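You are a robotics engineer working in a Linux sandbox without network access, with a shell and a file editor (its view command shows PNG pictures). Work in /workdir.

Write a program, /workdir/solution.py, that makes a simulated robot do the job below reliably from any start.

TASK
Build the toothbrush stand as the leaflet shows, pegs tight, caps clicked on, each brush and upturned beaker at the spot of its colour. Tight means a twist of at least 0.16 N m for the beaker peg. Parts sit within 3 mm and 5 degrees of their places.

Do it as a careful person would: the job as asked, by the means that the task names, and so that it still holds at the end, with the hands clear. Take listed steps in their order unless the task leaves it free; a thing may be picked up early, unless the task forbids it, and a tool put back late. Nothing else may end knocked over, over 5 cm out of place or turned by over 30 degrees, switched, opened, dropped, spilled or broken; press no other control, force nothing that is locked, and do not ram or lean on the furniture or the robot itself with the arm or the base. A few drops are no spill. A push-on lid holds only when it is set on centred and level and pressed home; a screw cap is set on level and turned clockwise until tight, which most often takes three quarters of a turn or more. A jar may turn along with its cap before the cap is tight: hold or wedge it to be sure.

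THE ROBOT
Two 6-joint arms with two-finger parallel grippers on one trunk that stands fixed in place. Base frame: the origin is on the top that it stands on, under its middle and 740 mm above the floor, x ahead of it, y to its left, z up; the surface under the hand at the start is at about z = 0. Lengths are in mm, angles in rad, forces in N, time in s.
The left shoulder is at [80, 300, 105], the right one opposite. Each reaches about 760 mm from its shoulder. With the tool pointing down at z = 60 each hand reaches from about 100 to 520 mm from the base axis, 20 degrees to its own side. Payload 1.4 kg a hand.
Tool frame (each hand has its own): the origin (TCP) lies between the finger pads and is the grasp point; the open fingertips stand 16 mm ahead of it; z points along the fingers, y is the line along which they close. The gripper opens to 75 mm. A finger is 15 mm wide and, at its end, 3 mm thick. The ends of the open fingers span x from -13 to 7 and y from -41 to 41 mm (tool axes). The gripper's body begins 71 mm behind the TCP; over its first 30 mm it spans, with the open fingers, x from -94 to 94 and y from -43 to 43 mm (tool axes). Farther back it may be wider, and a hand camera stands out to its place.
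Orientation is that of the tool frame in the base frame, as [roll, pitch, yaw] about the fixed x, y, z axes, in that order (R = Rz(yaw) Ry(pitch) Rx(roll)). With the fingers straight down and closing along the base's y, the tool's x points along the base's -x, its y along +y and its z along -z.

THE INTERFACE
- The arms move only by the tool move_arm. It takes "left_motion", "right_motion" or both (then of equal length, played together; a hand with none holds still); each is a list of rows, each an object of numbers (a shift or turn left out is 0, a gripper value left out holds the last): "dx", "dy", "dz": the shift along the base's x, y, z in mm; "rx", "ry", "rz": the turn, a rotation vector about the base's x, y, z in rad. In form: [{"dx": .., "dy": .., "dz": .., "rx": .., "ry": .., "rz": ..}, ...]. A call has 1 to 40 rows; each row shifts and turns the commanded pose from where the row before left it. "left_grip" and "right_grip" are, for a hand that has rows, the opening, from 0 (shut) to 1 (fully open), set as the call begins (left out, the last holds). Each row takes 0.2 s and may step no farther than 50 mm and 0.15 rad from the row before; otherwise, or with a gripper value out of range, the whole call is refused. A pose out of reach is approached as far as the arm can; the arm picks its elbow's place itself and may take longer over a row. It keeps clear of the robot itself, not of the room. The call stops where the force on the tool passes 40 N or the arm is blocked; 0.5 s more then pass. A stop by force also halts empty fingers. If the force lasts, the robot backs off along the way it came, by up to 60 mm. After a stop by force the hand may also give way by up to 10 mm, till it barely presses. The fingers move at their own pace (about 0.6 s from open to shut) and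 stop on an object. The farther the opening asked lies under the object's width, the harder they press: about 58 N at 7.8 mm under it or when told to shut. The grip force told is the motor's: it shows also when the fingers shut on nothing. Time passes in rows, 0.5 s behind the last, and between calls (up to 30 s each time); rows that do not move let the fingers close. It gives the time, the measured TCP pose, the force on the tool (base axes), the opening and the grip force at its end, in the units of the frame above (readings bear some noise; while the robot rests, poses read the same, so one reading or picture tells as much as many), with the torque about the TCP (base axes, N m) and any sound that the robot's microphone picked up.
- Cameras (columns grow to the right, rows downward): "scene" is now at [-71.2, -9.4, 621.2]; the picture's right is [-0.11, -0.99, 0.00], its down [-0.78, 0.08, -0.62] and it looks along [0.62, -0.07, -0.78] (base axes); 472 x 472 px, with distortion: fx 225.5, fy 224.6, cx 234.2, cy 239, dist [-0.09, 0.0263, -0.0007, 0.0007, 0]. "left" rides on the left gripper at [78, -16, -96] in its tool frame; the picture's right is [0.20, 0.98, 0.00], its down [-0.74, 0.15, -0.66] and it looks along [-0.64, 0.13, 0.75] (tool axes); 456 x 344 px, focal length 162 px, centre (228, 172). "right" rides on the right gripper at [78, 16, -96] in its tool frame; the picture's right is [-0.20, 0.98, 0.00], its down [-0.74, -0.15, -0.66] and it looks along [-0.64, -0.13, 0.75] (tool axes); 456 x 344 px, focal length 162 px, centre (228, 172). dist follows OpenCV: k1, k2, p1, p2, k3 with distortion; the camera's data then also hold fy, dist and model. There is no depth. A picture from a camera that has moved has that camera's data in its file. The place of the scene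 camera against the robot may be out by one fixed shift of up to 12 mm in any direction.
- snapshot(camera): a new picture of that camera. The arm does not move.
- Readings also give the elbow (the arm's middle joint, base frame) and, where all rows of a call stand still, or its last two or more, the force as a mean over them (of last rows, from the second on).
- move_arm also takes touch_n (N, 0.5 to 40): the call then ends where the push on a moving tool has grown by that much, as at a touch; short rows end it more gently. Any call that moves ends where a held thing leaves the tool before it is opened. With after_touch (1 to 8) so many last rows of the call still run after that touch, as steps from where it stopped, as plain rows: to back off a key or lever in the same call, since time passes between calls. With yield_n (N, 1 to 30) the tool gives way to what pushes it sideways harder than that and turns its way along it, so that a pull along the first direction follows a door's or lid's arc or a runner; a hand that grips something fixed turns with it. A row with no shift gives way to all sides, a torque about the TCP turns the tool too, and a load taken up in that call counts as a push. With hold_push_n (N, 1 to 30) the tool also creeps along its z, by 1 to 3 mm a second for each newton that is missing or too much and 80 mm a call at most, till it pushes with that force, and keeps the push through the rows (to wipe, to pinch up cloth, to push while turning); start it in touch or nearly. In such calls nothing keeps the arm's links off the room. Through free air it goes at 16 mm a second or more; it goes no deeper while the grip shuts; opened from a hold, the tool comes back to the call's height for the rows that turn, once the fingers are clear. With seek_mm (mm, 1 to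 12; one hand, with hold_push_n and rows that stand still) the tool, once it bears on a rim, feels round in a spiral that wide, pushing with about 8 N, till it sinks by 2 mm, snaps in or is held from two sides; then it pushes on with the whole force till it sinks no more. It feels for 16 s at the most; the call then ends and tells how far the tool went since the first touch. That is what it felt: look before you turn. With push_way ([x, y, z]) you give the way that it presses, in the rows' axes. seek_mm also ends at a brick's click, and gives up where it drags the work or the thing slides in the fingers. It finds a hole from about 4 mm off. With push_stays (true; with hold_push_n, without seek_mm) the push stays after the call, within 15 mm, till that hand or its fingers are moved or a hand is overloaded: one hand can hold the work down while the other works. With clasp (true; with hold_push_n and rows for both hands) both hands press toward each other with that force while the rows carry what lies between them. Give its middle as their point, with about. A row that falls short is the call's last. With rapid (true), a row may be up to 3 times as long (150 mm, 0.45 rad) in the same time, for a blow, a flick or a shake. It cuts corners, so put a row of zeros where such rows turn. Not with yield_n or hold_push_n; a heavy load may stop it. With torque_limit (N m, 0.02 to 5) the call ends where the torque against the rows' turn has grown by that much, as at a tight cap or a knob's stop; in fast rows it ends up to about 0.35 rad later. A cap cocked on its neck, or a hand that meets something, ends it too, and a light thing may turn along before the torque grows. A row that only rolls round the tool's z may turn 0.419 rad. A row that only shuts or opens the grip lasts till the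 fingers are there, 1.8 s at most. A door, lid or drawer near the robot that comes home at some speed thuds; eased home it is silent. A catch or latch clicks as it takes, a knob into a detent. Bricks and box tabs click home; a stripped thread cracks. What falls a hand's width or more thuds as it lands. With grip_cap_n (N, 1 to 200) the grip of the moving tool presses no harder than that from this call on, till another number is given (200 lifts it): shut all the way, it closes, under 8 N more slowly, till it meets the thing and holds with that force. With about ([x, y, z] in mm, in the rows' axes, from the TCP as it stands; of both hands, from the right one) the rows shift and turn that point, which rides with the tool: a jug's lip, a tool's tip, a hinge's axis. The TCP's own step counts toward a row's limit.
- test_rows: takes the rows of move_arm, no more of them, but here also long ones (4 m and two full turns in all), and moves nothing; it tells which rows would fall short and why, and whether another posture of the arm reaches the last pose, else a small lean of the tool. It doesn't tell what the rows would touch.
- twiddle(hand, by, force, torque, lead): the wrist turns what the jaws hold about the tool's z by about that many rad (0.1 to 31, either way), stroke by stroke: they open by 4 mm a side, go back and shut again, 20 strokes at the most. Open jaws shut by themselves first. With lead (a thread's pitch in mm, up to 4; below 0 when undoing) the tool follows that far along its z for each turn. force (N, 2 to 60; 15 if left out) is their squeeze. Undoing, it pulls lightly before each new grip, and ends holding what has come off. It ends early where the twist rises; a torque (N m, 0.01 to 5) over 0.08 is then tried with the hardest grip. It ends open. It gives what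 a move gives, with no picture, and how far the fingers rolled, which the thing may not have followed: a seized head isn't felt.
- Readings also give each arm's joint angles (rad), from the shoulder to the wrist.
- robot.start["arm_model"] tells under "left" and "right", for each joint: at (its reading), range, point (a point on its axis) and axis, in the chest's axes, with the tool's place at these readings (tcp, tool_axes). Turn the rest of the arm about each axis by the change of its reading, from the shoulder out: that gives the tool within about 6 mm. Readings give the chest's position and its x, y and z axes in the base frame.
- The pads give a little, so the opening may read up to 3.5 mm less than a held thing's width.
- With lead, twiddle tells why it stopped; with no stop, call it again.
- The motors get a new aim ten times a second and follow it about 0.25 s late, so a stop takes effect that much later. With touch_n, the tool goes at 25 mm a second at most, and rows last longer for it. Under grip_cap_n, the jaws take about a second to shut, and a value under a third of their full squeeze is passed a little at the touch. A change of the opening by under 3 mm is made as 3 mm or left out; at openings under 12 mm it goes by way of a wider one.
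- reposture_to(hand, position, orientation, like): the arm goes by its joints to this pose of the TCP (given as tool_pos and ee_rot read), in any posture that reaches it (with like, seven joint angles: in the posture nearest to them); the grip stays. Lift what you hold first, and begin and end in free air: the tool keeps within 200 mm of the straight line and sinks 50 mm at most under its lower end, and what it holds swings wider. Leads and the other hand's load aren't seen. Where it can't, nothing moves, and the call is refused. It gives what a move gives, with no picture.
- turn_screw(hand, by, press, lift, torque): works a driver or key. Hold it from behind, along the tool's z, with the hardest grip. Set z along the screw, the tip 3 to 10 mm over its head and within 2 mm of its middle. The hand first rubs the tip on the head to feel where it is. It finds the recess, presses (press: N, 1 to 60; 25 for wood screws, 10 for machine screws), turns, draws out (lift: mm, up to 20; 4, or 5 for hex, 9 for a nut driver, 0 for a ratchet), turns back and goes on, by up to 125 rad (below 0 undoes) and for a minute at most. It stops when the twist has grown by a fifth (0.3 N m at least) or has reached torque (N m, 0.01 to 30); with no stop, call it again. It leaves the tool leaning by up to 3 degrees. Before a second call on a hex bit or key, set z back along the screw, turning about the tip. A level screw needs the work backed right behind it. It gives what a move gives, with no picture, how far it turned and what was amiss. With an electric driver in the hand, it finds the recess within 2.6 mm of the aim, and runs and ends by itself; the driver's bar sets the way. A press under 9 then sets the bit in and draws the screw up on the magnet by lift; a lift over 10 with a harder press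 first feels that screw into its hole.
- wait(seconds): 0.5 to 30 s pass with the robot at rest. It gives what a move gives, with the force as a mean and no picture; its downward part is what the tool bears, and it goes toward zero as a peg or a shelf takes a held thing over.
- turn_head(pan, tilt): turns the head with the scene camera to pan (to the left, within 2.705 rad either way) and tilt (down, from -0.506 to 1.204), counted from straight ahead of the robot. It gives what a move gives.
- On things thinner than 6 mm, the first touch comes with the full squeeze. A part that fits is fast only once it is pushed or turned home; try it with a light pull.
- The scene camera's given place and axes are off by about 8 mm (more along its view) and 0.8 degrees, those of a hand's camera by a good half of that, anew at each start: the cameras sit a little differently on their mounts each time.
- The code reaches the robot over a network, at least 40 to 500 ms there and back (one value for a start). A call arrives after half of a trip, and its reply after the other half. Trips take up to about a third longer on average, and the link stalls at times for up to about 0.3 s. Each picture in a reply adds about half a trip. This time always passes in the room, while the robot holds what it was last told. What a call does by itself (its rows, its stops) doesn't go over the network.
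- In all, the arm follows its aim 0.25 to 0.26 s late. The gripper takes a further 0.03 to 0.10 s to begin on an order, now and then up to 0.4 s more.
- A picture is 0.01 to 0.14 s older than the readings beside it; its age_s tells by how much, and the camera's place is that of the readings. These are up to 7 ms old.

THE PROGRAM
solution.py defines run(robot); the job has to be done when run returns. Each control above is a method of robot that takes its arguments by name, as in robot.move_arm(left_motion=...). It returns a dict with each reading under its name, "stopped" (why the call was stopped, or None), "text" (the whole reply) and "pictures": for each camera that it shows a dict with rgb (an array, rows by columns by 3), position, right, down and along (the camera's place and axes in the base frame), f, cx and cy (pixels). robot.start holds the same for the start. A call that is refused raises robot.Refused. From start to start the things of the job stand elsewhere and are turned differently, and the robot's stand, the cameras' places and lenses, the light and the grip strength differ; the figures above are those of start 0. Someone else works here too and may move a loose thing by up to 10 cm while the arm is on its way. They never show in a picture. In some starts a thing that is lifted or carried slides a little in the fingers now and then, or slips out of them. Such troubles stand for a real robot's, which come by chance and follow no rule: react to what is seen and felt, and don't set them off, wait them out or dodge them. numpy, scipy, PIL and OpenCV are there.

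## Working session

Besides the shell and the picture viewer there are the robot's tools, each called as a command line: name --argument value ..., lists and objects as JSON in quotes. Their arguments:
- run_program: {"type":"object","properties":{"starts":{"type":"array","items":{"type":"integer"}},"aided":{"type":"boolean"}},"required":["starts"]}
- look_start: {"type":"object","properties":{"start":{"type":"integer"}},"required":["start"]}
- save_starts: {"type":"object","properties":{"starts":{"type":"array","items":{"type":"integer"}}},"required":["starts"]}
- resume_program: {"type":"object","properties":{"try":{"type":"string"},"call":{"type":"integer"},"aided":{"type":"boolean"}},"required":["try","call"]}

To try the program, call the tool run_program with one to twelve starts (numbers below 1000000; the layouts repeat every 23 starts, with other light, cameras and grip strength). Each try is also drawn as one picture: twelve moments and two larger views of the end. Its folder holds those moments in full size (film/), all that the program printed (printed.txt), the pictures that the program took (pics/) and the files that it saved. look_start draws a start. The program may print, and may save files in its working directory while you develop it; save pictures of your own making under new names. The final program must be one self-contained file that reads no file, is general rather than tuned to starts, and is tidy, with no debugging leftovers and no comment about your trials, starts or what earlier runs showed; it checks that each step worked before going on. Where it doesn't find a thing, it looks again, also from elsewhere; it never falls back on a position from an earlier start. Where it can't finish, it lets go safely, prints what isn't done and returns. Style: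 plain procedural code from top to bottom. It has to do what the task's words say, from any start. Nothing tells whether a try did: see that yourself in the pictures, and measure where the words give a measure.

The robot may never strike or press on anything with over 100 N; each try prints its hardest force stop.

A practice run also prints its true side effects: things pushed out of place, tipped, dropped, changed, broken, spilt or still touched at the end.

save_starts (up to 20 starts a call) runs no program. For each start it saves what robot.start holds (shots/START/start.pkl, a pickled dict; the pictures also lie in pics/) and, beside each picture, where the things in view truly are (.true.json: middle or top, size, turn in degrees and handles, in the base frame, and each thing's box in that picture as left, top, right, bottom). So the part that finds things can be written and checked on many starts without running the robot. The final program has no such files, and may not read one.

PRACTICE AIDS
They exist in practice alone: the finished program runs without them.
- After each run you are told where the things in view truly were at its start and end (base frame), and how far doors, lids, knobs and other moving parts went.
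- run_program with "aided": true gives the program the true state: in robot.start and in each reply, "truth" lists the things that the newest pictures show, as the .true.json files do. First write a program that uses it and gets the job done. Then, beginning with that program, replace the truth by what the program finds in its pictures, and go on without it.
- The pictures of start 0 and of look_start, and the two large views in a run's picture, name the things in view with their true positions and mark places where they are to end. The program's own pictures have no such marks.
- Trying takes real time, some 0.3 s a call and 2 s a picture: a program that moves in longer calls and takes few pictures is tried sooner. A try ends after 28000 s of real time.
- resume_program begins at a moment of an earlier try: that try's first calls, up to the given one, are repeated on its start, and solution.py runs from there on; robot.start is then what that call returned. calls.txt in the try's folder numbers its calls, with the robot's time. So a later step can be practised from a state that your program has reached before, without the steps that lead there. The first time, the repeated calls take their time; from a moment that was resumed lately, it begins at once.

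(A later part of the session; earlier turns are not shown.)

```bash
cd /workdir; cp -r src v/src_bak11; cd dev; cat ed.py; cat > e1.py <<'E'
from ed import *
sub('j_grasp','''    reached = ~np.isnan(joints).any((0, 2))
''','''    reached = ~np.isnan(joints).any((0, 2)) & (joints[..., 2].min(0) > LEAST_BEND)
''')
sub('c_arm','LEEWAY, OUTWARD_SWING = 0.03, 2.5','LEEWAY, OUTWARD_SWING, LEAST_BEND = 0.03, 2.5, 0.54')
sub('h_move','''def reach(arm, tool):
    joints = joints_for(arm, tool)
''','''def reach(arm, tool, lean=0.2):
    joints = joints_for(arm, tool, lean=lean)
''')
sub('k_steps','go(arm, reach(arm, planned @ shift(z=-move.back)), move.opening)','go(arm, reach(arm, planned @ shift(z=-move.back), 0.4), move.opening)')
sub('j_grasp','''    """The best next move for any of some things with their places."""
    if tasks[0][0].name == "brush":
        moves = (plan(*tasks[k], count) for k in np.argsort(outlook(tasks)) for count in (0, 1))
    else:
        moves = sorted(filter(None, [plan(*task, 0) for task in tasks]), key=lambda move: move.cost) \\
            or (plan(*task, count) for count in (60, 150, 300) for task in tasks)
    for move in filter(None, moves):
        return move
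''','''    """The next move for any of some things with their places. The search widens for as long as the best one is poor."""
    if tasks[0][0].name == "brush":
        searches = [(tasks[k], count) for k in np.argsort(outlook(tasks)) for count in (0, 1)]
    else:
        searches = [(task, count) for count in (0, 60, 150, 300) for task in tasks]
''')
E
echo skip; sed -n 1,40p fake.py | cut -c1-200
```

```text
def sub(f,a,b):
    f='/workdir/src/'+f.removesuffix('.py')+'.py' if '/' not in f else f
    s=open(f).read(); assert s.count(a)==1,(f,s.count(a),a); open(f,'w').write(s.replace(a,b))
skip
from h import *
def truth_world(s):
    """a world filled from the true places"""
    m=load();st=pickle.load(open(f'/workdir/shots/{s}/start.pkl','rb'));m.set_up(m.Bag(start=st));W=m.world
    v=m.view_of('scene',st['pictures']['scene']);m.map_table(v);W.unseen=m.table_points()
    for n in('foot','leaflet'): m.find(m.named(n)[0],v)
    T={}
    for s2 in (s,s+23,s+46):
      for f in glob.glob(f'/workdir/shots/{s2}/pics/*.true.json'):
        for t in json.load(open(f))['things']:
            if 'centre' in t and 'size' in t: T[(t['name'],tuple(t['centre']))]=t
    turned=s%23 in(9,15,22);f=m.named('foot')[0];p=f.pose[:2,3]
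    c=min([(258,-60),(258,-110),(208,-110),(211,199)],key=lambda c:np.linalg.norm(p-c));f.pose=m.shift(*c)@m.turn(2,np.radians(-135 if turned else -90))
    m.named('holder')[0].pose=f.pose@m.shift(-275,120);m.named('rack')[0].pose=f.pose@m.shift(315,107)
    for t in W.things:
        nm=(t.paint.replace('dark','black')+' ' if t.name in('brush','beaker') else '')+{'brush':'toothbrush'}.get(t.name,t.name)
        k=next((k for k in T if k[0].endswith(nm)),None)
        if k is None or t.name in('foot','rack','holder'):
            if t.pose is None: print('missing',nm)
            continue
        x=T.pop(k);R=m.turn(2,np.radians(x['yaw']))
        if t.name=='peg':
            t.pose=m.shift(*x['centre'][:2])@R@m.turn(2,PEGYAW)@m.shift(-47.5)@t.kind.rests[0]
        else: t.pose=m.shift(*x['centre'][:2],x['foot_top_z'][0])@R
    for n,h in(('post','holder'),('brush','rack')):
        P=[t.pose[:2,3] for t in m.named(n) if t.pose is not None]
        if len(P)==len(m.named(n)): m.named(h)[0].pose[:2,3]=np.mean(P,0)
    back=510
    W.fixed.append(m.Bag(name="wall",paint=None,holder=None,pose=f.pose,solids=[m.box(0,back+50,0,900,2000,100),m.box(0,back-80,0,220,2000,160)]))
    W.interest=f.pose[:3,3]
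    for a in W.arms: m.choose_rest(a);a.joints=a.rest
    for a in W.arms: m.choose_rest(a);a.joints=a.rest
    return m,v
PEGYAW=np.pi
if __name__=='__main__':
    ims=[]
    for s in (0,3):
        m,v=truth_world(s);a=[t.pose.copy() for t in m.named('peg')]
        for t in m.named('peg'): t.pose=None
        for t in m.named('peg'): 
```

```bash
cd /workdir/dev; cat > e1.py <<'E'
from ed import *
sub('j_grasp','''    reached = ~np.isnan(joints).any((0, 2))
''','''    reached = ~np.isnan(joints).any((0, 2)) & (joints[..., 2].min(0) > LEAST_BEND)
''')
sub('c_arm','LEEWAY, OUTWARD_SWING = 0.03, 2.5','LEEWAY, OUTWARD_SWING, LEAST_BEND = 0.03, 2.5, 0.54')
sub('h_move','''def reach(arm, tool):
    joints = joints_for(arm, tool)
''','''def reach(arm, tool, lean=0.2):
    joints = joints_for(arm, tool, lean=lean)
''')
sub('k_steps','go(arm, reach(arm, planned @ shift(z=-move.back)), move.opening)','go(arm, reach(arm, planned @ shift(z=-move.back), 0.4), move.opening)')
sub('j_grasp','''    """The best next move for any of some things with their places."""
    if tasks[0][0].name == "brush":
        moves = (plan(*tasks[k], count) for k in np.argsort(outlook(tasks)) for count in (0, 1))
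    else:
        moves = sorted(filter(None, [plan(*task, 0) for task in tasks]), key=lambda move: move.cost) \\
            or (plan(*task, count) for count in (60, 150, 300) for task in tasks)
    for move in filter(None, moves):
        return move
''','''    """The next move for any of some things with their places. The search widens for as long as the best one is poor."""
    if tasks[0][0].name == "brush":
        searches = [([tasks[k]], count) for k in np.argsort(outlook(tasks)) for count in (0, 1)]
    else:
        searches = [(tasks, 0)] + [([task], count) for count in (60, 150, 300) for task in tasks]
    best = None
    for some, count in searches:
        best = min(filter(None, [best] + [plan(*task, count) for task in some]), key=lambda move: move.cost, default=None)
        if best and best.cost < (45 if count else 22):
            break
    if best:
        return best
''')
E
python e1.py; (OMP_NUM_THREADS=1 python t8.py 9,15,22 1 brush > /tmp/a1 2>&1; OMP_NUM_THREADS=1 python t8.py 9,15,22 3 brush >> /tmp/a1 2>&1 ) & (OMP_NUM_THREADS=1 python t50.py | grep -v "^from\|^to" > /tmp/a2;  OMP_NUM_THREADS=1 python t8.py 9,15,22 2 brush >> /tmp/a2 2>&1 ); wait; cat /tmp/a1 /tmp/a2
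```

```text
9 30s  | dish | post | brid | cap | peg | beak | brus r68:12r165 r52:8p165 r52:18d-180 l-15:17y60 r68:11y165
15 31s  | dish | post | brid | cap | peg | beak | brus r68:12r165 r52:8p165 r52:18d-180 l-15:17y60 r68:11y165
22 31s  | dish | post | brid | cap | peg | beak | brus r68:12r165 r52:8p165 r52:18d-180 l-15:17y60 r68:11y165
9 61s  | dish | post | brid | cap | peg | beak | brus r38:29d-180 NOROUTE1 r68:12r165 l30:43y0 r15:33y-180 NOROUTE3 r60:10p165 l-15:17y60 r68:11y165 r60:12d120
15 61s  | dish | post | brid | cap | peg | beak | brus r38:29d-180 NOROUTE1 r68:11r165 l30:42y0 r15:33y-180 NOROUTE3 r52:11d-180 r68:11p165 l-15:17y60 r68:11y165
22 32s  | dish | post | brid | cap | peg | beak | brus r68:12r165 r52:8p165 r52:19d-180 l-15:17y60 r68:11y165
036_start124/cp_0707
red [251.2 242.3  17. ] -136.0 True [] []
yellow [  28.3 -142.     5.1] -136.0 False [] []
pink [200.6 188.9  17.5] -136.0 True [] []
dark [  57.  -114.1    5.5] -134.0 False [] []
outlook [np.float64(44.60152325878797), np.float64(46.64582736269533)] ['yellow', 'dark'] 1.4952337741851807
dark right 52.5 17.64582736269533 (np.int64(1), np.int64(79), np.int64(6)) (np.int64(1), np.int64(79), np.int64(6)) 45.237617590275846 True
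036_start124/cp_0736
red [251.3 242.3  16.8] -138.0 True [] []
yellow [  28.4 -141.9    5. ] -136.0 False [] []
pink [200.1 190.6  17.3] -141.0 True [] []
dark [  57.1 -113.5    5.5] -132.0 False [(np.int64(1), np.int64(79), np.int64(6)), (np.int64(1), np.int64(79), np.int64(6))] [(np.int64(1), np.int64(79), np.int64(6))]
outlook [np.float64(52.5138031706063), np.float64(53.75720309368498)] ['yellow', 'dark'] 1.4944052696228027
dark left -14.999999999999998 16.333791819785297 (np.int64(0), np.int64(22), np.int64(22)) (np.int64(0), np.int64(22), np.int64(22)) 79.0181351791314 False
036_start130/cp_0494
red [ 86.7 -89.3   4.5] -139.0 False [] []
yellow [  29.9 -145.5    4.5] -136.0 False [] []
pink [114.2 -62.2   4.8] -142.0 False [] []
dark [  58.5 -118.     4.7] -137.0 False [] []
outlook [np.float64(78.41797184932007), np.float64(77.45425449830856), np.float64(78.68479477236332), np.float64(77.1206093540457)] ['red', 'yellow', 'pink', 'dark'] 13.379208326339722
dark right 37.5 30.173005866923766 (np.int64(1), np.int64(29), np.int64(6)) (np.int64(1), np.int64(29), np.int64(6)) 80.30852528753594 False
[-2.93 -1.45  0.35 -1.47 -1.35 -1.98] [2.93 1.95 2.9  1.48 1.35 1.98]
9 30s  | dish | post | brid | cap | peg | beak | brus r68:12r165 r52:9p165 r52:18d-180 l-15:17y60 r68:11y165
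15 31s  | dish | post | brid | cap | peg | beak | brus r68:12r165 r52:8p165 r52:19d-180 l-15:17y60 r68:11y165
22 29s  | dish | post | brid | cap | peg | beak | brus r68:12r165 r52:8p165 r52:18d-180 l60:18y-105 r68:11y165
```

```bash
cd /workdir/dev; grep -n "solve(" ../src/*.py | cut -c1-170; cat > e1.py <<'E'
from ed import *
sub('c_arm','''    """The joint angles for tool poses, NaN where they are out of reach."""''','''    """The joint angles for tool poses. Where the arm is too short, it is straight and the elbow's angle is NaN."""''')
sub('c_arm','''    bend = np.arccos(np.where(np.abs(cosine) <= 1, cosine, np.nan))
''','''    bend = np.arccos(np.clip(cosine, -1, 1))
''')
sub('c_arm','''    return np.stack([swing, shoulder, bend + CRANK, pitch - shoulder - bend - CRANK,
''','''    return np.stack([swing, shoulder, np.where(cosine <= 1, bend + CRANK, np.nan), pitch - shoulder - bend - CRANK,
''')
sub('c_arm','''        return joints - joint_errors(arm, joints - arm.errors[:6])
''','''        return joints - joint_errors(arm, np.nan_to_num(joints, nan=CRANK) - arm.errors[:6])
''')
sub('c_arm','''    outward = turn(Z, np.nan_to_num(joints[..., 0]))
''','''    outward = turn(Z, joints[..., 0])
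''')
sub('c_arm','''        bend = np.nan_to_num(joints[..., 3])
''','''        bend = joints[..., 3]
''')
sub('c_arm','''        rate = np.clip((bend - np.nan_to_num(joints[..., 3])) / (step + 1e-9), 0.4, 5)
''','''        rate = np.clip((bend - joints[..., 3]) / (step + 1e-9), 0.4, 5)
''')
E
python e1.py; cat > t51.py <<'E'
from cp import *
S=getcp('/workdir/runs/036_start124/cp_0717.pkl')
arm=S.world.arms[1];t=arm.held
for h in (0,50,90,95,101,105,109,115,125):
    T=S.tool_for(arm,h);j=S.joints_for(arm,T)
    print(h,j,None if np.isnan(j).any() else S.untwist(np.linalg.inv(T)@S.true_frames(arm,j)[6]))
E
OMP_NUM_THREADS=1 python t51.py
```

```text
../src/c_arm.py:44:def solve(base, tool):
../src/c_arm.py:87:        joints = solve(arm.base.pose, tool)
../src/e_vision.py:13:        note_joints(arm, solve(arm.shoulder, view.given @ inv(arm.given_mount)))
../src/e_vision.py:233:            guess = np.linalg.solve(rates.T * trust @ rates + np.eye(6), rates.T * trust @ (offsets + rates @ start))
../src/e_vision.py:237:    alone = np.linalg.solve(information, slopes.T * trust @ offsets)
../src/h_move.py:33:    arm.aim = solve(arm.shoulder, arm.command)
../src/h_move.py:34:    note_joints(arm, solve(arm.shoulder, tool))
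../src/y_setup.py:11:        mount, joints = inv(tool) @ given_pose(start["pictures"][side]), solve(shoulder, tool)
0 [ 1.1   0.51  1.26  0.96 -0.87 -1.1 ] [ 0.01  0.03 -0.   -0.    0.    0.  ]
50 [ 1.1   0.54  1.01  1.18 -0.87 -1.1 ] [ 0.    0.03 -0.01 -0.    0.    0.  ]
90 [ 1.1   0.63  0.69  1.41 -0.87 -1.11] [-0.    0.03 -0.01 -0.    0.    0.  ]
95 [ 1.1   0.66  0.63  1.45 -0.87 -1.11] [-0.    0.03 -0.01 -0.    0.    0.  ]
101 [ 1.1   0.69  0.55  1.5  -0.87 -1.11] [-0.    0.03 -0.01  0.   -0.   -0.  ]
105 [ 1.1   0.68  0.54  1.5  -0.87 -1.11] [-0.    0.03 -0.01  0.01 -0.   -0.01]
109 [nan nan nan nan nan nan] None
115 [nan nan nan nan nan nan] None
125 [ 1.1   0.66  0.5   1.49 -0.87 -1.11] [-0.    0.03 -0.01  0.05 -0.02 -0.06]
```

```bash
cd /workdir/dev; cat > e1.py <<'E'
from ed import *
sub('c_arm','''    for _ in range(3):
        bend''','''    for _ in range(6):
        bend''')
sub('c_arm','''        if not step.any():
''','''        if np.abs(step).max(initial=0) < 0.0005:
''')
sub('c_arm','0.4, 5)','0.4, 10)')
E
python e1.py; OMP_NUM_THREADS=1 python t51.py; (OMP_NUM_THREADS=1 python t8.py 9 1 brush > /tmp/a1 2>&1; for s in 3 4 5 6; do OMP_NUM_THREADS=1 python t8.py 9 $s brush >> /tmp/a1 2>&1; done ) & (for s in 7 8 9 10 11; do OMP_NUM_THREADS=1 python t8.py 15 $s brush ; done > /tmp/a2 2>&1 ); wait; cat /tmp/a1 /tmp/a2
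```

```text
0 [ 1.1   0.51  1.26  0.96 -0.87 -1.1 ] [ 0.01  0.03 -0.   -0.    0.    0.  ]
50 [ 1.1   0.54  1.01  1.18 -0.87 -1.1 ] [ 0.    0.03 -0.01 -0.    0.    0.  ]
90 [ 1.1   0.63  0.69  1.41 -0.87 -1.11] [-0.    0.03 -0.01 -0.    0.    0.  ]
95 [ 1.1   0.66  0.63  1.45 -0.87 -1.11] [-0.    0.03 -0.01 -0.    0.    0.  ]
101 [ 1.1   0.69  0.55  1.5  -0.87 -1.11] [-0.    0.03 -0.01  0.   -0.   -0.  ]
105 [ 1.1   0.68  0.54  1.5  -0.87 -1.11] [-0.    0.03 -0.01  0.01 -0.   -0.01]
109 [ 1.1   0.68  0.53  1.5  -0.87 -1.11] [-0.    0.03 -0.01  0.02 -0.01 -0.02]
115 [ 1.1   0.67  0.52  1.5  -0.87 -1.11] [-0.    0.03 -0.01  0.03 -0.01 -0.03]
125 [ 1.1   0.66  0.49  1.5  -0.87 -1.11] [-0.    0.03 -0.01  0.04 -0.02 -0.06]
9 31s  | dish | post | brid | cap | peg | beak | brus r68:12r165 r52:8p165 r45:15d-180 NOROUTE1 l-15:17y60 r68:11y165
9 56s  | dish | post | brid | cap | peg | beak | brus r38:29d-180 NOROUTE1 r68:12r165 l30:43y0 r15:33y-180 NOROUTE3 r45:11d-180 r68:11p165 l-15:17y60 r68:11y165
9 69s  | dish | post | brid | cap | peg | beak | brus r38:29d-180 NOROUTE1 r68:11r165 l30:41y0 r15:32y-180 r45:11d-180 r68:11p165 l-15:17y60 r68:11y165
9 33s  | dish | post | brid | cap | peg | beak | brus r68:12r165 r52:8p165 r45:16d-180 l-15:17y60 r68:11y165
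9 21s  | dish | post | brid | cap | peg | beak | brus r68:12r165 r52:8p165 r52:18d-180 l-15:17y60 r68:11y165
15 29s  | dish | post | brid | cap | peg | beak | brus r68:12r165 r52:8p165 r45:15d-180 NOROUTE1 l-15:17y60 r68:11y165
15 26s  | dish | post | brid | cap | peg | beak | brus r68:12r165 r52:8p165 r52:19d-180 l-15:17y60 r68:11y165
15 32s  | dish | post | brid | cap | peg | beak | brus r68:13r165 r52:9p165 r52:19d-180 l-15:17y60 r68:11y165
15 33s  | dish | post | brid | cap | peg | beak | brus r68:12r165 r52:8p165 r52:18d-180 l-15:17y60 r68:11y165
15 32s  | dish | post | brid | cap | peg | beak | brus r68:12r165 r52:8p165 r52:18d-180 l-15:17y60 r68:11y165
```

```bash
cd /workdir/dev; sed -i 's/m.joints_for(a,tool@m.shift(z=-mv.back))/m.joints_for(a,tool@m.shift(z=-mv.back),lean=.4)/; s/m.joints_for(a,G@mv.grasp@m.shift(z=-mv.back))/m.joints_for(a,G@mv.grasp@m.shift(z=-mv.back),.058,.4)/' t8.py; (for s in 1 3 4 ; do OMP_NUM_THREADS=1 python t8.py 9 $s brush ; done > /tmp/a1 2>&1 ) & (for s in 7 12 13 14; do OMP_NUM_THREADS=1 python t8.py 15 $s brush ; done > /tmp/a2 2>&1 ); wait; cat /tmp/a1 /tmp/a2; cd ..; grep -n "moved foot" runs/036_start1*/log.txt | cut -c1-200
```

```text
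9 28s  | dish | post | brid | cap | peg | beak | brus r68:12r165 r52:8p165 r45:15d-180 l-15:17y60 r68:11y165
9 64s  | dish | post | brid | cap | peg | beak | brus r38:29d-180 r68:12r165 l30:43y0 r15:33y-180 r45:11d-180 r68:11p165 l-15:17y60 r68:11y165
9 66s  | dish | post | brid | cap | peg | beak | brus r38:29d-180 r68:11r165 l30:41y0 r15:32y-180 r45:11d-180 r68:11p165 l-15:17y60 r68:11y165
15 32s  | dish | post | brid | cap | peg | beak | brus r68:12r165 r52:8p165 r45:15d-180 l-15:17y60 r68:11y165
15 31s  | dish | post | brid | cap | peg | beak | brus r68:12r165 r52:8p165 r52:18d-180 l-15:17y60 r68:11y165
15 33s  | dish | post | brid | cap | peg | beak | brus r68:12r165 r52:9p165 r52:19d-180 l-15:17y60 r68:11y165
15 32s  | dish | post | brid | cap | peg | beak | brus r68:13r165 r52:9p165 r52:18d-180 l-15:17y60 r68:11y165
runs/036_start127/log.txt:129:#154moved foot [256. -60.  11.] [233. -46.  11.]
runs/036_start127/log.txt:134:#155moved foot [233. -46.  11.] [256. -60.  11.]
runs/036_start130/log.txt:110:#128moved foot [220. 195.  11.] [222. 199.  10.]
runs/036_start131/log.txt:130:#162moved foot [ 256. -110.   10.] [ 239. -136.   11.]
runs/036_start131/log.txt:136:#168moved foot [ 239. -137.   11.] [ 236. -129.   11.]
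runs/036_start131/log.txt:141:#169moved foot [ 236. -129.   11.] [ 256. -110.   11.]
runs/036_start133/log.txt:94:#118moved foot [253. -61.  11.] [241. -67.  11.]
```

```bash
cd /workdir; cat src/i_survey.py src/f_find.py
```

```text
# ---------------------------------------------------------------- looking round

def middle_of(thing, pose=None):
    return carry(thing.pose if pose is None else pose, thing.points.mean(0))


def find(thing, view, near=None, least=0):
    """Looks for a thing in a picture: in the holes that it may be in, else on the table."""
    for support, pose, joint in thing.haunts if view.arm else []:
        if support.pose is not None and try_guesses(thing, view, [support.pose @ pose], least, support):
            thing.joint = joint
            return True
    if thing.name in FIXTURES and not thing.handled:
        name, holes, depth = FIXTURES[thing.name]
        fixture, foot = named(name)[0], named("foot")[0]
        if fixture.pose is None or not view.arm or norm(fixture.pose[:3, 3] - eye_of(view)[0][:3, 3]) > 420:
            return False
        taken = [other.pose[:2, 3] for other in named(thing.name) if other.pose is not None]
        poses = [pose_of(foot.pose[:3, :3], carry(fixture.pose, [x, 0, depth])) for x in holes]
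        poses = [pose for pose in poses if all(norm(pose[:2, 3] - at) > 15 for at in taken)]
        return try_guesses(thing, view, poses, least, fixture)
    poses = guesses(thing, view, unexplained(view, stage(view)), thing.kind.rests[:None if thing.handled else 1])
    poses = [pose for pose in poses if (near is None or norm(middle_of(thing, pose) - near) < 140)
             and (view.arm or all(norm(middle_of(thing, pose) - mirage) > 50 for mirage in world.mirages))]
    return try_guesses(thing, view, [pose for pose in poses if thing.name != "leaflet" or pose[:2, Y] @ pose[:2, 3] > 0], least)


def lose(thing, near):
    """Takes a thing off the map, with all that it carries; the search for it begins near a point."""
    for rider in riders(thing):
        lose(rider, near)
    if thing.support:
        thing.haunts = [(thing.support, inv(thing.support.pose) @ thing.pose, thing.joint)]
    thing.pose, thing.place, thing.joint, thing.stops = None, None, JOINTS["table"], []
    thing.handled, thing.engaged = True, False
    world.unseen, world.interest = table_points(), near


def find_again(thing, view, least):
    """A thing that shows badly may have been moved; it stays where it is on the map unless it shows better close by."""
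    group = [(part, part.pose) for part in [thing] + riders(thing)]
    for part, _ in group:
        part.pose = None
    before = group[0][1]
    found = find(thing, view, carry(before, thing.points.mean(0)), least)
    for part, pose in group[found:]:
        part.pose = pose
        if found:
            pose = thing.pose @ inv(before) @ pose
            believe(part, pose, doubt_of(pose, 0.8, 0.3, 0.01, 0.03), thing)
    if found: print("moved", thing.name, carry(before, thing.points.mean(0)).round(), middle_of(thing).round())  # dev
    return found


def read_spots(view):
    """Adds up how much each spot on the foot looks like each paint."""
    seen = carry(expected(named("foot")[0], view)[0], SPOTS)
    pixels, scenery = pixels_of(view, seen), stage(view)
    free = (first_hits(scenery.things, seen)[0] > 0.99) & ~behind_arms(scenery, seen) \
        & (pixels > 3).all(1) & (pixels < np.array(view.rgb.shape[1::-1]) - 4).all(1)
    world.spots = world.spots + np.array([lookup(likeness(view, paint), pixels[None])[0] * free for paint in SPOT_PAINTS])


def study(view, first=()):
    """Learns what a picture has to tell: tracks the known things and looks for the missing ones."""
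    eye, seen = eye_of(view)[0][:3, 3], {}
    ahead = [thing.support for thing in first if thing.support and thing.support.pose is not None] + list(first)
    known = [thing for thing in world.things if thing.pose is not None and not thing.holder and not any(thing is t for t in ahead)]
    for thing in ahead + sorted(known, key=lambda thing: (thing.name != "foot", norm(middle_of(thing) - eye))):
        if thing.name == "foot" or any(thing is t for t in first):
            seen[id(thing)] = track(thing, view, 0.8)
        elif not view.arm or norm(middle_of(thing) - eye) < 520:
            seen[id(thing)] = track(thing, view)
    if seen.get(id(named("foot")[0])):
        read_spots(view)
    missing = [thing for thing in world.things if thing.pose is None]
    for thing in missing:
        seen[id(thing)] = find(thing, view)
    if missing:
        pixels = pixels_of(view, carry(inv(eye_of(view)[0]), world.unseen))
        bare = cv2.erode(np.pad(likeness(view, "table")[2:-2, 2:-2], 2), np.ones((5, 5)))
        world.unseen = world.unseen[(lookup(bare, pixels[None])[0] < 0.4) | (norm(world.unseen - eye, axis=1) > 1000)] \
            if len(world.unseen) else world.unseen
    print("  look", view.arm.side if view.arm else "scene", " ".join("%s%s%s" % (t.name[:4], "" if seen[id(t)] else "!", "%d/%d" % (t.sighting.quality * 10, t.sighting.surprise) if t.sighting else "") for t in world.things if seen.get(id(t)) is not None and t.pose is not None))  # dev
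    return [seen[id(thing)] for thing in first]


def snap(camera):
    return view_of(camera, world.robot.snapshot(camera=camera)["pictures"][camera])


def lookouts(arm, targets, distance):
    """Clear postures from which the hand's camera sees one of the targets, ahead of the fingers."""
    count = 500
    targets = np.array(targets)[RANDOM.integers(len(targets), size=count)]
    outward = np.arctan2(*(targets - arm.shoulder[:3, 3]).T[1::-1]) + RANDOM.normal(0, 0.6, count)
    tools = shift(*targets.T) @ turn(Z, outward) @ turn(Y, PI - RANDOM.uniform(-0.1, 1.0, count)) \
        @ turn(Z, RANDOM.uniform(-1.4, 1.4, count)) @ shift(0, 0, 96 - distance * RANDOM.uniform(0.85, 1.25, count))
    joints = joints_for(arm, tools, 0, 0)
    joints = joints[~np.isnan(joints[:, 0])]
    return joints[clearance(arm, joints, FULL_GAP) > 30] if len(joints) else joints


def in_view(arm, joints, points, beside=None):
    """Which points lie in the free part of the hand camera's picture, unless something or the other arm hides them."""
    to_eye, other = inv(true_frames(arm, joints)[6] @ arm.mount.pose), other_arm(arm)
    centres, radii = robot_balls(other, other.rest if beside is None else beside, hand_balls(other, other.gap))
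    x, y, z = carry(to_eye, points).T
    inside = (np.abs(x) < 1.25 * z) & (y > -z) & (y < -0.2 * z) & (z < 480)
    things = [(thing, to_eye @ thing.pose) for thing in world.things + world.fixed if thing.pose is not None and not thing.holder]
    inside[inside] = first_hits(things, np.c_[x, y, z][inside])[0] > 1 - 25 / z[inside]
    return inside & ~behind_arms(Bag(centres=carry(to_eye, centres), radii=radii), np.c_[x, y, z])


def look_from(options):
    """Takes a picture from the first of some arms' postures that can be reached, and tells which that was."""
    for arm, joints in options[:6]:
        try:
            go(arm, joints)
        except NoWay:
            continue
        study(snap(arm.side))
        return arm
    return None


def look_closely(thing):
    """Looks at a thing from up to two other postures. True once it is seen."""
    outline = carry(thing.pose, thing.points)
    for _ in range(2):
        options = [(arm, joints) for arm in world.arms for joints in lookouts(arm, [middle_of(thing)], 250)[:40]]
        options.sort(key=lambda option: travel(option[1], option[0].joints) / 2000 - in_view(*option, outline).mean())
        thing.sighting = None
        if look_from(options) and convincing(thing.sighting):
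            return True
    return False


def calibrate(arm, count):
    """Views the foot from postures as unlike as can be, which shows the arm's errors."""
    foot, done, scale = named("foot")[0], [], np.array([2, 2, 2, 2, 2, 1])
    top = carry(foot.pose, foot.points[foot.points[:, 2] > 10])
    for _ in range(count):
        options = lookouts(arm, carry(foot.pose, [(x, 0, FOOT_TOP) for x in (-90, 0, 90)]), 290)
        novelty = np.minimum(cdist(options * scale, done).min(1), 1.6) if done else 0
        options = options[np.argsort(travel(options, arm.joints) / 600 - novelty)][:30]
        if look_from([(arm, joints) for joints in options if in_view(arm, joints, top).mean() > 0.55]):
            done.append(arm.joints * scale)


def table_points():
    grid = np.stack(np.meshgrid(np.arange(-300, 800, 30), np.arange(-800, 801, 30), 0), -1).reshape(-1, 3).astype(float)
    return np.array([point for point in grid if over_table(point)])


def likely_places(thing):
    """Points worth a look, with their worth: over the fixture that a thing starts in, else table not yet seen bare."""
    if thing.name in FIXTURES and not thing.handled:
        name, holes, depth = FIXTURES[thing.name]
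        fixture, heights = named(name)[0], depth + np.array([0.4, 1]) * thing.points[:, 2].max()
        if fixture.pose is not None:
            return carry(fixture.pose, [(x, 0, z) for x in holes for z in heights]), np.ones(2 * len(holes))
    world.unseen = world.unseen[np.min([distances(world.unseen + [0, 0, 5], other) for other in obstacles()], 0) > 15]
    if len(world.unseen) < 5:
        world.unseen = table_points()
    return world.unseen, np.exp(-(norm(world.unseen - world.interest, axis=1) / 400) ** 2)


def search(thing):
    """Takes one look for a missing thing with a hand's camera, and one with the scene camera."""
    points, worth = likely_places(thing)
    options = [(arm, joints) for arm in world.arms
               for joints in lookouts(arm, RANDOM.choice(points, 50, p=worth / worth.sum()), 300)[:40]]
    options.sort(key=lambda option: -worth @ in_view(*option, points)
                 / (1500 + travel(option[1], option[0].joints) + RANDOM.uniform(0, 600)))
    arm = look_from(options)
    if arm:
        world.unseen = world.unseen[~in_view(arm, arm.joints, world.unseen)]
    study(snap("scene"))


def explore():
    """Looks round until every thing is found. What a hand's camera does not bear out was a mirage.

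    If the search drags on, the fixtures and the mirages are called into doubt.
    """
    for count in range(1, 41):
        missing = [thing for thing in world.things if thing.pose is None]
        unsure = [thing for thing in world.things
                  if thing.pose is not None and not thing.confirmed and thing.name not in ("foot", "leaflet")]
        if not missing + unsure:
            return
        print("  explore", [t.name for t in unsure], [t.name for t in missing])  # dev
        if not unsure:
            search(missing[RANDOM.integers(len(missing))])
        elif not look_closely(unsure[0]):
            print("mirage", unsure[0].name, middle_of(unsure[0]).round())  # dev
            world.mirages.append(middle_of(unsure[0]))
            lose(unsure[0], world.mirages[-1])
        if count % 12 == 0:
            world.mirages = []
            for name, _, _ in FIXTURES.values():
                named(name)[0].confirmed = False
    raise Setback("could not find: " + ", ".join(thing.name for thing in missing + unsure))


def rise(arm):
    """Lifts the hand straight up from where it starts, leaning it outward as far as the wrist needs."""
    tool = tool_now(arm)
    path = joints_for(arm, shift(z=np.linspace(15, max(235 - tool[2, 3], 15), 8)) @ tool, lean=0.9)
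    if not np.isnan(path[0, 0]):
        glide(arm, path[~np.isnan(path[:, 0])], FULL_GAP)
    arm.rest = arm.joints


def choose_rest(arm):
    """A folded posture, swung out of the other arm's way if there is room."""
    swings = np.arange(-1.0, 1.3, 0.1)
    options = np.array([[-arm.sign * swing, -0.45, 1.5, 1.25, 0, 0] for swing in swings])
    arm.rest = options[np.argmax(clearance(arm, options, FULL_GAP) - 8 * np.abs(swings - 0.5))]


def survey():
    pictures, foot = world.robot.start["pictures"], named("foot")[0]
    for arm in world.arms:
        view = view_of(arm.side, pictures[arm.side])
        track(view.hands[arm.side], view)
    view = view_of("scene", pictures["scene"])
    map_table(view)
    world.unseen = table_points()
    study(view)
    for arm in world.arms:
        rise(arm)
    view = snap("scene")
    map_table(view)
    study(view)
    if foot.pose is None:
        raise Setback("could not find the foot")
    back = carry(inv(foot.pose), np.c_[world.table, 0 * world.table[:, 0]])[:, 1].max()
    print("back", back)  # dev
    world.fixed.append(Bag(name="wall", paint=None, holder=None, pose=foot.pose,
                           solids=[box(0, back + 50, 0, 900, 2000, 100), box(0, back - 80, 0, 220, 2000, 160)]))
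    world.interest = foot.pose[:3, 3]
    for arm in world.arms:
        choose_rest(arm)
        go(arm, arm.rest)
        arm.parked = True
    study(snap("scene"))
    for arm in world.arms:
        calibrate(arm, 4)
        study(snap("scene"))
    anchor = foot.pose

    def measure():
        slopes = np.zeros((6, len(world.covariance)))
        slopes[:, foot.slot] = np.diag(10 / MODEL_ERROR)
        return untwist(inv(anchor) @ foot.pose) * 10 / MODEL_ERROR, slopes
    absorb(measure)


# ---------------------------------------------------------------- finding things and keeping track of them

def root_of(covariance):
    values, vectors = np.linalg.eigh(covariance)
    return vectors * np.sqrt(np.maximum(values, 0))


def convincing(sighting):
    return sighting is not None and sighting.quality > 0.6 and sighting.count >= 10 and sighting.surprise < 6


def merit(sighting):
    return sighting.count / 4 - sighting.surprise ** 2 / 2 if sighting else 0


def weight_of(sighting):
    return sighting.count * sighting.quality ** 3 if sighting else 0


def play_of(thing):
    """The root of the covariance of a slip in the fingers or of a nudge."""
    if thing.holder:
        root = with_spin(adjoint(inv(thing.pose)) * [4, 0.3, 4, 0.02, 0.12, 0.02], 0.2 * (thing.name == "brush"))
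        return root * (0.3 if thing.engaged else 1)
    if thing.name == "foot":
        return doubt_of(thing.pose, 4, 0, 0, 0.08)
    angular = thing.kind.symmetry < 24 or abs(thing.pose[2, 2]) < 0.9
    return doubt_of(thing.pose, 4, 0.5 * (not thing.engaged), 0.02, 0.08 * angular, thing.points.mean(0))


def track(thing, view, doubtful=0.45):
    """Looks for a thing where it is expected. True if seen, False if it is not there, None if it is out of sight."""
    pose, slopes = expected(thing, view)
    scenery = stage(view)
    edges = visible_edges(view, scenery, thing, pose)
    if edges.telling.sum() < 11:
        return None
    covariance = slopes @ world.covariance @ slopes.T + np.diag(2 * thing.coarse * MODEL_ERROR) ** 2 + vagueness(thing, pose)
    sighting = fit(view, scenery, thing, pose, root_of(covariance))
    play = None
    if thing.loose and view.arm and not (convincing(sighting) and sighting.surprise < 3 and sighting.quality > 0.8):
        root = play_of(thing)
        shifted = fit(view, scenery, thing, pose, root_of(covariance + root @ root.T))
        if convincing(shifted) and merit(shifted) > merit(sighting) + 4:
            sighting, play = shifted, root
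    thing.sighting = sighting
    if thing.loose and not (thing.holder or thing.engaged) and not (sighting and sighting.quality > doubtful) \
            and find_again(thing, view, 1.5 * weight_of(sighting)):
        return True
    if not convincing(sighting):
        return False
    if play is not None:
        print("    shifted", thing.name, untwist(inv(pose) @ sighting.best).round(2))  # dev
        loosen(thing, play)
    absorb_sighting(thing, view, sighting)
    thing.confirmed |= bool(view.arm)
    return True


def unexplained(view, scenery):
    """The pixels that show neither the robot nor a known thing."""
    height, width = view.rgb.shape[:2]
    grid = np.stack(np.meshgrid(np.arange(1, width, 3), np.arange(1, height, 3)), -1)
    rays = rays_of(view, grid.reshape(-1, 2))
    covered = (first_hits(scenery.things, rays)[1] >= 0) | behind_arms(scenery, 2000 * rays)
    covered = cv2.resize(covered.reshape(grid.shape[:2]).astype(np.uint8), None, fx=3, fy=3, interpolation=cv2.INTER_NEAREST)
    return np.pad(cv2.dilate(covered, np.ones((5, 5))) == 0, (0, 2), "edge")[:height, :width]


def on_level(view, pixels, height):
    """Where the rays through pixels come down to a height; far away if they do not."""
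    eye = eye_of(view)[0]
    ways = rays_of(view, pixels) @ eye[:3, :3].T
    return eye[:3, 3] + ways * (eye[2, 3] - height) / np.maximum(-ways[..., 2:], 1e-3)


def guesses(thing, view, free, rests):
    """For each patch of a thing's paint and each way it can rest, the poses on the table that fill the patch best."""
    to_eye, size = inv(eye_of(view)[0]), np.sort(np.ptp(thing.points, axis=0))
    mask = cv2.morphologyEx(((likeness(view, thing.paint) > 0.5) & free).astype(np.uint8), cv2.MORPH_OPEN, np.ones((2, 2)))
    mask = binary_fill_holes(cv2.morphologyEx(mask, cv2.MORPH_CLOSE, np.ones((3, 3))))
    evidence = np.pad(np.float32(np.where(mask, 1, -1 * free))[1:-1, 1:-1], 1)
    _, _, stats, middles = cv2.connectedComponentsWithStats(mask.astype(np.uint8))
    yaws = np.arange(72) * PI / 36
    for area, middle in zip(stats[1:, 4], middles[1:]):
        for rest in rests:
            points = carry(rest, thing.points)
            centre = points.mean(0)
            spot = on_level(view, middle, centre[2])
            if not over_table(spot) or not 0.12 < area * (carry(to_eye, spot)[2] / view.focal[0]) ** 2 / size[1:].prod() < 4:
                continue
            slides = RANDOM.normal(size=(2, 80, 72)) * size[2] * np.linspace(0, 0.2, 80)[:, None]
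            poses = shift(spot[0] + slides[0], spot[1] + slides[1]) @ turn(Z, yaws) @ shift(*-centre[:2])
            spokes = (points - centre)[::1 + len(points) // 40]
            inner, outer = (lookup(evidence, pixels_of(view, carry(to_eye @ poses.reshape(-1, 4, 4), centre + scale * spokes)))
                            .reshape(80, 72, -1) for scale in (0.85, 1.2))
            scores = np.where(inner.mean(2) > 0.1, inner.mean(2) - 0.3 * (outer > 0.5).mean(2), -np.inf)
            period = 2 * PI / (thing.kind.symmetry if abs(rest[2, 2]) > 0.9 else 1)
            for _ in range(3):
                k = np.unravel_index(scores.argmax(), scores.shape)
                if scores[k] > -np.inf:
                    yield poses[k] @ rest
                scores[:, np.abs((yaws - yaws[k[1]] + period / 2) % period - period / 2) < 0.5] = -np.inf


def map_table(view):
    """Adds what a picture shows of the table top to its known outline."""
    mask = cv2.erode((likeness(view, "table") > 0.6).astype(np.uint8), np.ones((3, 3)))
    _, labels, stats, _ = cv2.connectedComponentsWithStats(mask)
    rows, columns = np.nonzero(np.isin(labels, np.flatnonzero(stats[:, 4] > 1500)) & (mask > 0))
    points = on_level(view, np.c_[columns, rows][::7], 0)[:, :2]
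    points = np.r_[world.table, points[norm(points, axis=1) < 1200]].astype(np.float32)
    world.table = cv2.convexHull(points)[:, 0]


def over_table(point, margin=-10):
    """Whether a point is on the table and about within reach."""
    return cv2.pointPolygonTest(world.table, (float(point[0]), float(point[1])), True) > margin \
        and min(norm(point[:2] - arm.shoulder[:2, 3]) for arm in world.arms) < 720


def try_guesses(thing, view, poses, least, fixture=None):
    """Puts a thing at the pose that the picture bears out best, if it bears out any."""
    scenery, to_eye, results = stage(view), inv(eye_of(view)[0]), []
    middle, size = thing.points.mean(0), np.ptp(thing.points, axis=0).max()
    for pose in poses:
        root = doubt_of(pose, 1, 0.5, 0.03, 0.1) if fixture else doubt_of(pose, 3 + size / 20, thing.coarse, 0.015, 0.1, middle)
        eye_slopes = adjoint(inv(pose)) @ eye_of(view)[1]
        if not fixture:
            root = root_of(root @ root.T + eye_slopes @ world.covariance @ eye_slopes.T)
        sighting = fit(view, scenery, thing, to_eye @ pose, root)
        if convincing(sighting) and sighting.share > 0.25 and weight_of(sighting) > least:
            results.append((weight_of(sighting), inv(to_eye) @ sighting.best, pose, sighting))
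    if not results:
        return False
    _, pose, guess, thing.sighting = max(results, key=lambda result: result[0])
    if fixture:
        believe(thing, guess, doubt_of(guess, 0.8, 0.3, 0.02, 0.25 if thing.name == "brush" else 0.01), fixture)
    else:
        level = shift(*carry(pose, middle)[:2]) @ turn(Z, untwist(pose @ inv(guess))[5]) @ shift(*-carry(guess, middle)[:2]) @ guess
        flat, angular = abs(level[2, 2]) < 0.9, thing.kind.symmetry < 24
        believe(thing, level, with_spin(doubt_of(level, 30, 0.2, 0.002, 0.3 * (angular or flat), middle), 0.25 * flat * angular))
    absorb_sighting(thing, view, thing.sighting)
    thing.confirmed = bool(view.arm)
    return True
```

```bash
cd /workdir; sed -n '122,138p' runs/036_start127/log.txt | cut -c1-200; echo; sed -n '124,144p' runs/036_start131/log.txt | cut -c1-200; echo; sed -n '88,104p' runs/036_start133/log.txt | cut -c1-200; echo; sed -n '104,114p' runs/036_start130/log.txt | cut -c1-200
```

```text
== checkpoint 143 t=259 cpu=46
#144  look scene foot9/0 leaf9/1 rack9/0 brid10/0 post8/0 post9/0 brus9/0 brus9/0 brus8/0 brus8/0 dish9/0 beak9/0 beak9/0 cap10/0
move bridge wood right tilt 0 cost 6.6 [256. -60. 101.] t=259
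#148  look right foot7/1 leaf10/1 brid10/1 post10/0 dish9/1 peg!5/1
#150  look right foot6/1 leaf10/0 brid9/1 dish9/1 peg6/0
    reach [-0.7  1.   0.1]
    gap 33.1 53.8
#154moved foot [256. -60.  11.] [233. -46.  11.]
  look right foot7/5 leaf9/0 brid9/2 dish!2/2 peg!5/2
    held [ 1.311  0.215 -0.264 -0.     0.01   0.001] 33.1
Setback: out of the right arm's reach
== checkpoint 154 t=284 cpu=49
#155moved foot [233. -46.  11.] [256. -60.  11.]
  look scene foot8/0 leaf9/1 rack9/0 hold9/0 post10/0 post9/0 brus8/0 brus9/0 brus8/0 brus9/0 dish9/0 beak9/0 beak10/0 peg8/0 peg7/0 cap10/0 cap10/0
#157  look right foot10/0 leaf9/0 brid9/0
    held [ 1.324  0.273 -0.274 -0.001  0.01   0.001] 33.1
#159  look right foot10/1 leaf10/0 brid9/0

    home [ 1.5 -0.1  0.5  2.2  0.8 -0.3] [ 3. -7.  5.] t=292
#157  look left foot9/0 leaf10/0 rack9/0 brid10/0 post9/0 brus9/0 brus10/0 brus8/1 dish9/0 beak9/1 beak10/0
placed post wood [ 0.6 -0.4 -0.2] 0.008 yaw 0.00 q 0.93 t=296
== checkpoint 157 t=296 cpu=37
#158  look scene foot9/0 leaf10/1 rack9/0 brid10/0 post8/1 post8/0 brus8/0 brus7/0 brus8/0 brus9/1 dish10/0 beak10/0 peg8/0 cap10/0
move bridge wood right tilt 0 cost 6.7 [ 256. -110.  100.] t=296
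#162moved foot [ 256. -110.   10.] [ 239. -136.   11.]
    shifted dish [ -9.44 -18.14  -0.27  -0.01   0.     0.01]
  look right foot6/4 leaf9/0 brid9/1 dish8/5
#164  look right foot!0/0 leaf10/0 brid9/0 dish9/2
    reach [ 0.2 -0.6  0.3]
    gap 33.1 53.2
#168moved foot [ 239. -137.   11.] [ 236. -129.   11.]
  look right foot6/4 leaf10/0 brid9/1 dish!0/5
    held [-0.329 -0.153 -0.183  0.003 -0.001  0.004] 33.1
Setback: out of the right arm's reach
== checkpoint 168 t=320 cpu=40
#169moved foot [ 236. -129.   11.] [ 256. -110.   11.]
  look scene foot8/0 leaf9/2 hold10/0 post9/0 post9/0 brus7/0 dish!5/3 beak9/0 peg8/0 peg7/0 cap10/0 cap10/0
#171  look right foot10/0 leaf10/0 brid8/0 cap10/0
    held [-0.472 -0.146 -0.102  0.004  0.     0.005] 33.1

#108  look scene foot9/0 leaf10/1 rack9/0 brid7/0 post9/0 brus8/0 brus6/0 brus7/0 brus8/0 dish9/0 beak9/0 beak10/0 cap10/0 cap10/0
move bridge wood right tilt 0 cost 6.7 [253. -61. 101.] t=210
#112  look right foot7/0 leaf9/0 brid9/0 post10/0 post9/0 dish9/1
#114  look right foot7/1 leaf10/0 brid9/1 dish!8/1
    reach [-0.1  0.6  1.4]
    gap 33.0 60.0
#118moved foot [253. -61.  11.] [241. -67.  11.]
  look right foot8/3 leaf9/0 brid9/1
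    held [0.352 0.31  0.701 0.001 0.004 0.001] 33.0
#120    shifted foot [-6.19 11.62 -0.24  0.    0.    0.  ]
  look right foot10/3 leaf10/0 brid8/1
    held [0.409 0.334 0.651 0.003 0.007 0.001] 33.0
#122  look right foot9/1 leaf10/0 brid9/0
    held [0.368 0.344 0.652 0.003 0.007 0.001] 33.0
#124  look right foot9/1 leaf10/0 brid8/0
    held [0.446 0.366 0.602 0.004 0.007 0.001] 33.0
#126  look right foot9/0 leaf10/0 brid8/0

#122  look left foot9/2 rack10/1 brid10/0 post10/0 post9/0 brus9/1 dish9/0
placed post wood [ 0.1 -0.3 -0.1] 0.003 yaw -0.00 q 1.00 t=254
== checkpoint 122 t=254 cpu=45
#123  look scene foot9/0 leaf9/1 rack9/0 brid10/0 post10/0 brus8/0 brus!5/0 brus7/0 brus!5/0 dish10/0 beak9/1 beak9/2 cap!5/0 cap!6/0
move bridge wood left tilt 0 cost 6.7 [220. 195. 101.] t=254
#126  look left foot8/2 leaf10/0 brid9/1 hold8/0 dish9/1
#128moved foot [220. 195.  11.] [222. 199.  10.]
  look left foot8/1 brid9/1
    reach [0.7 0.3 0.7]
    gap 33.2 54.6
#132  look left foot8/2 brid9/0
```

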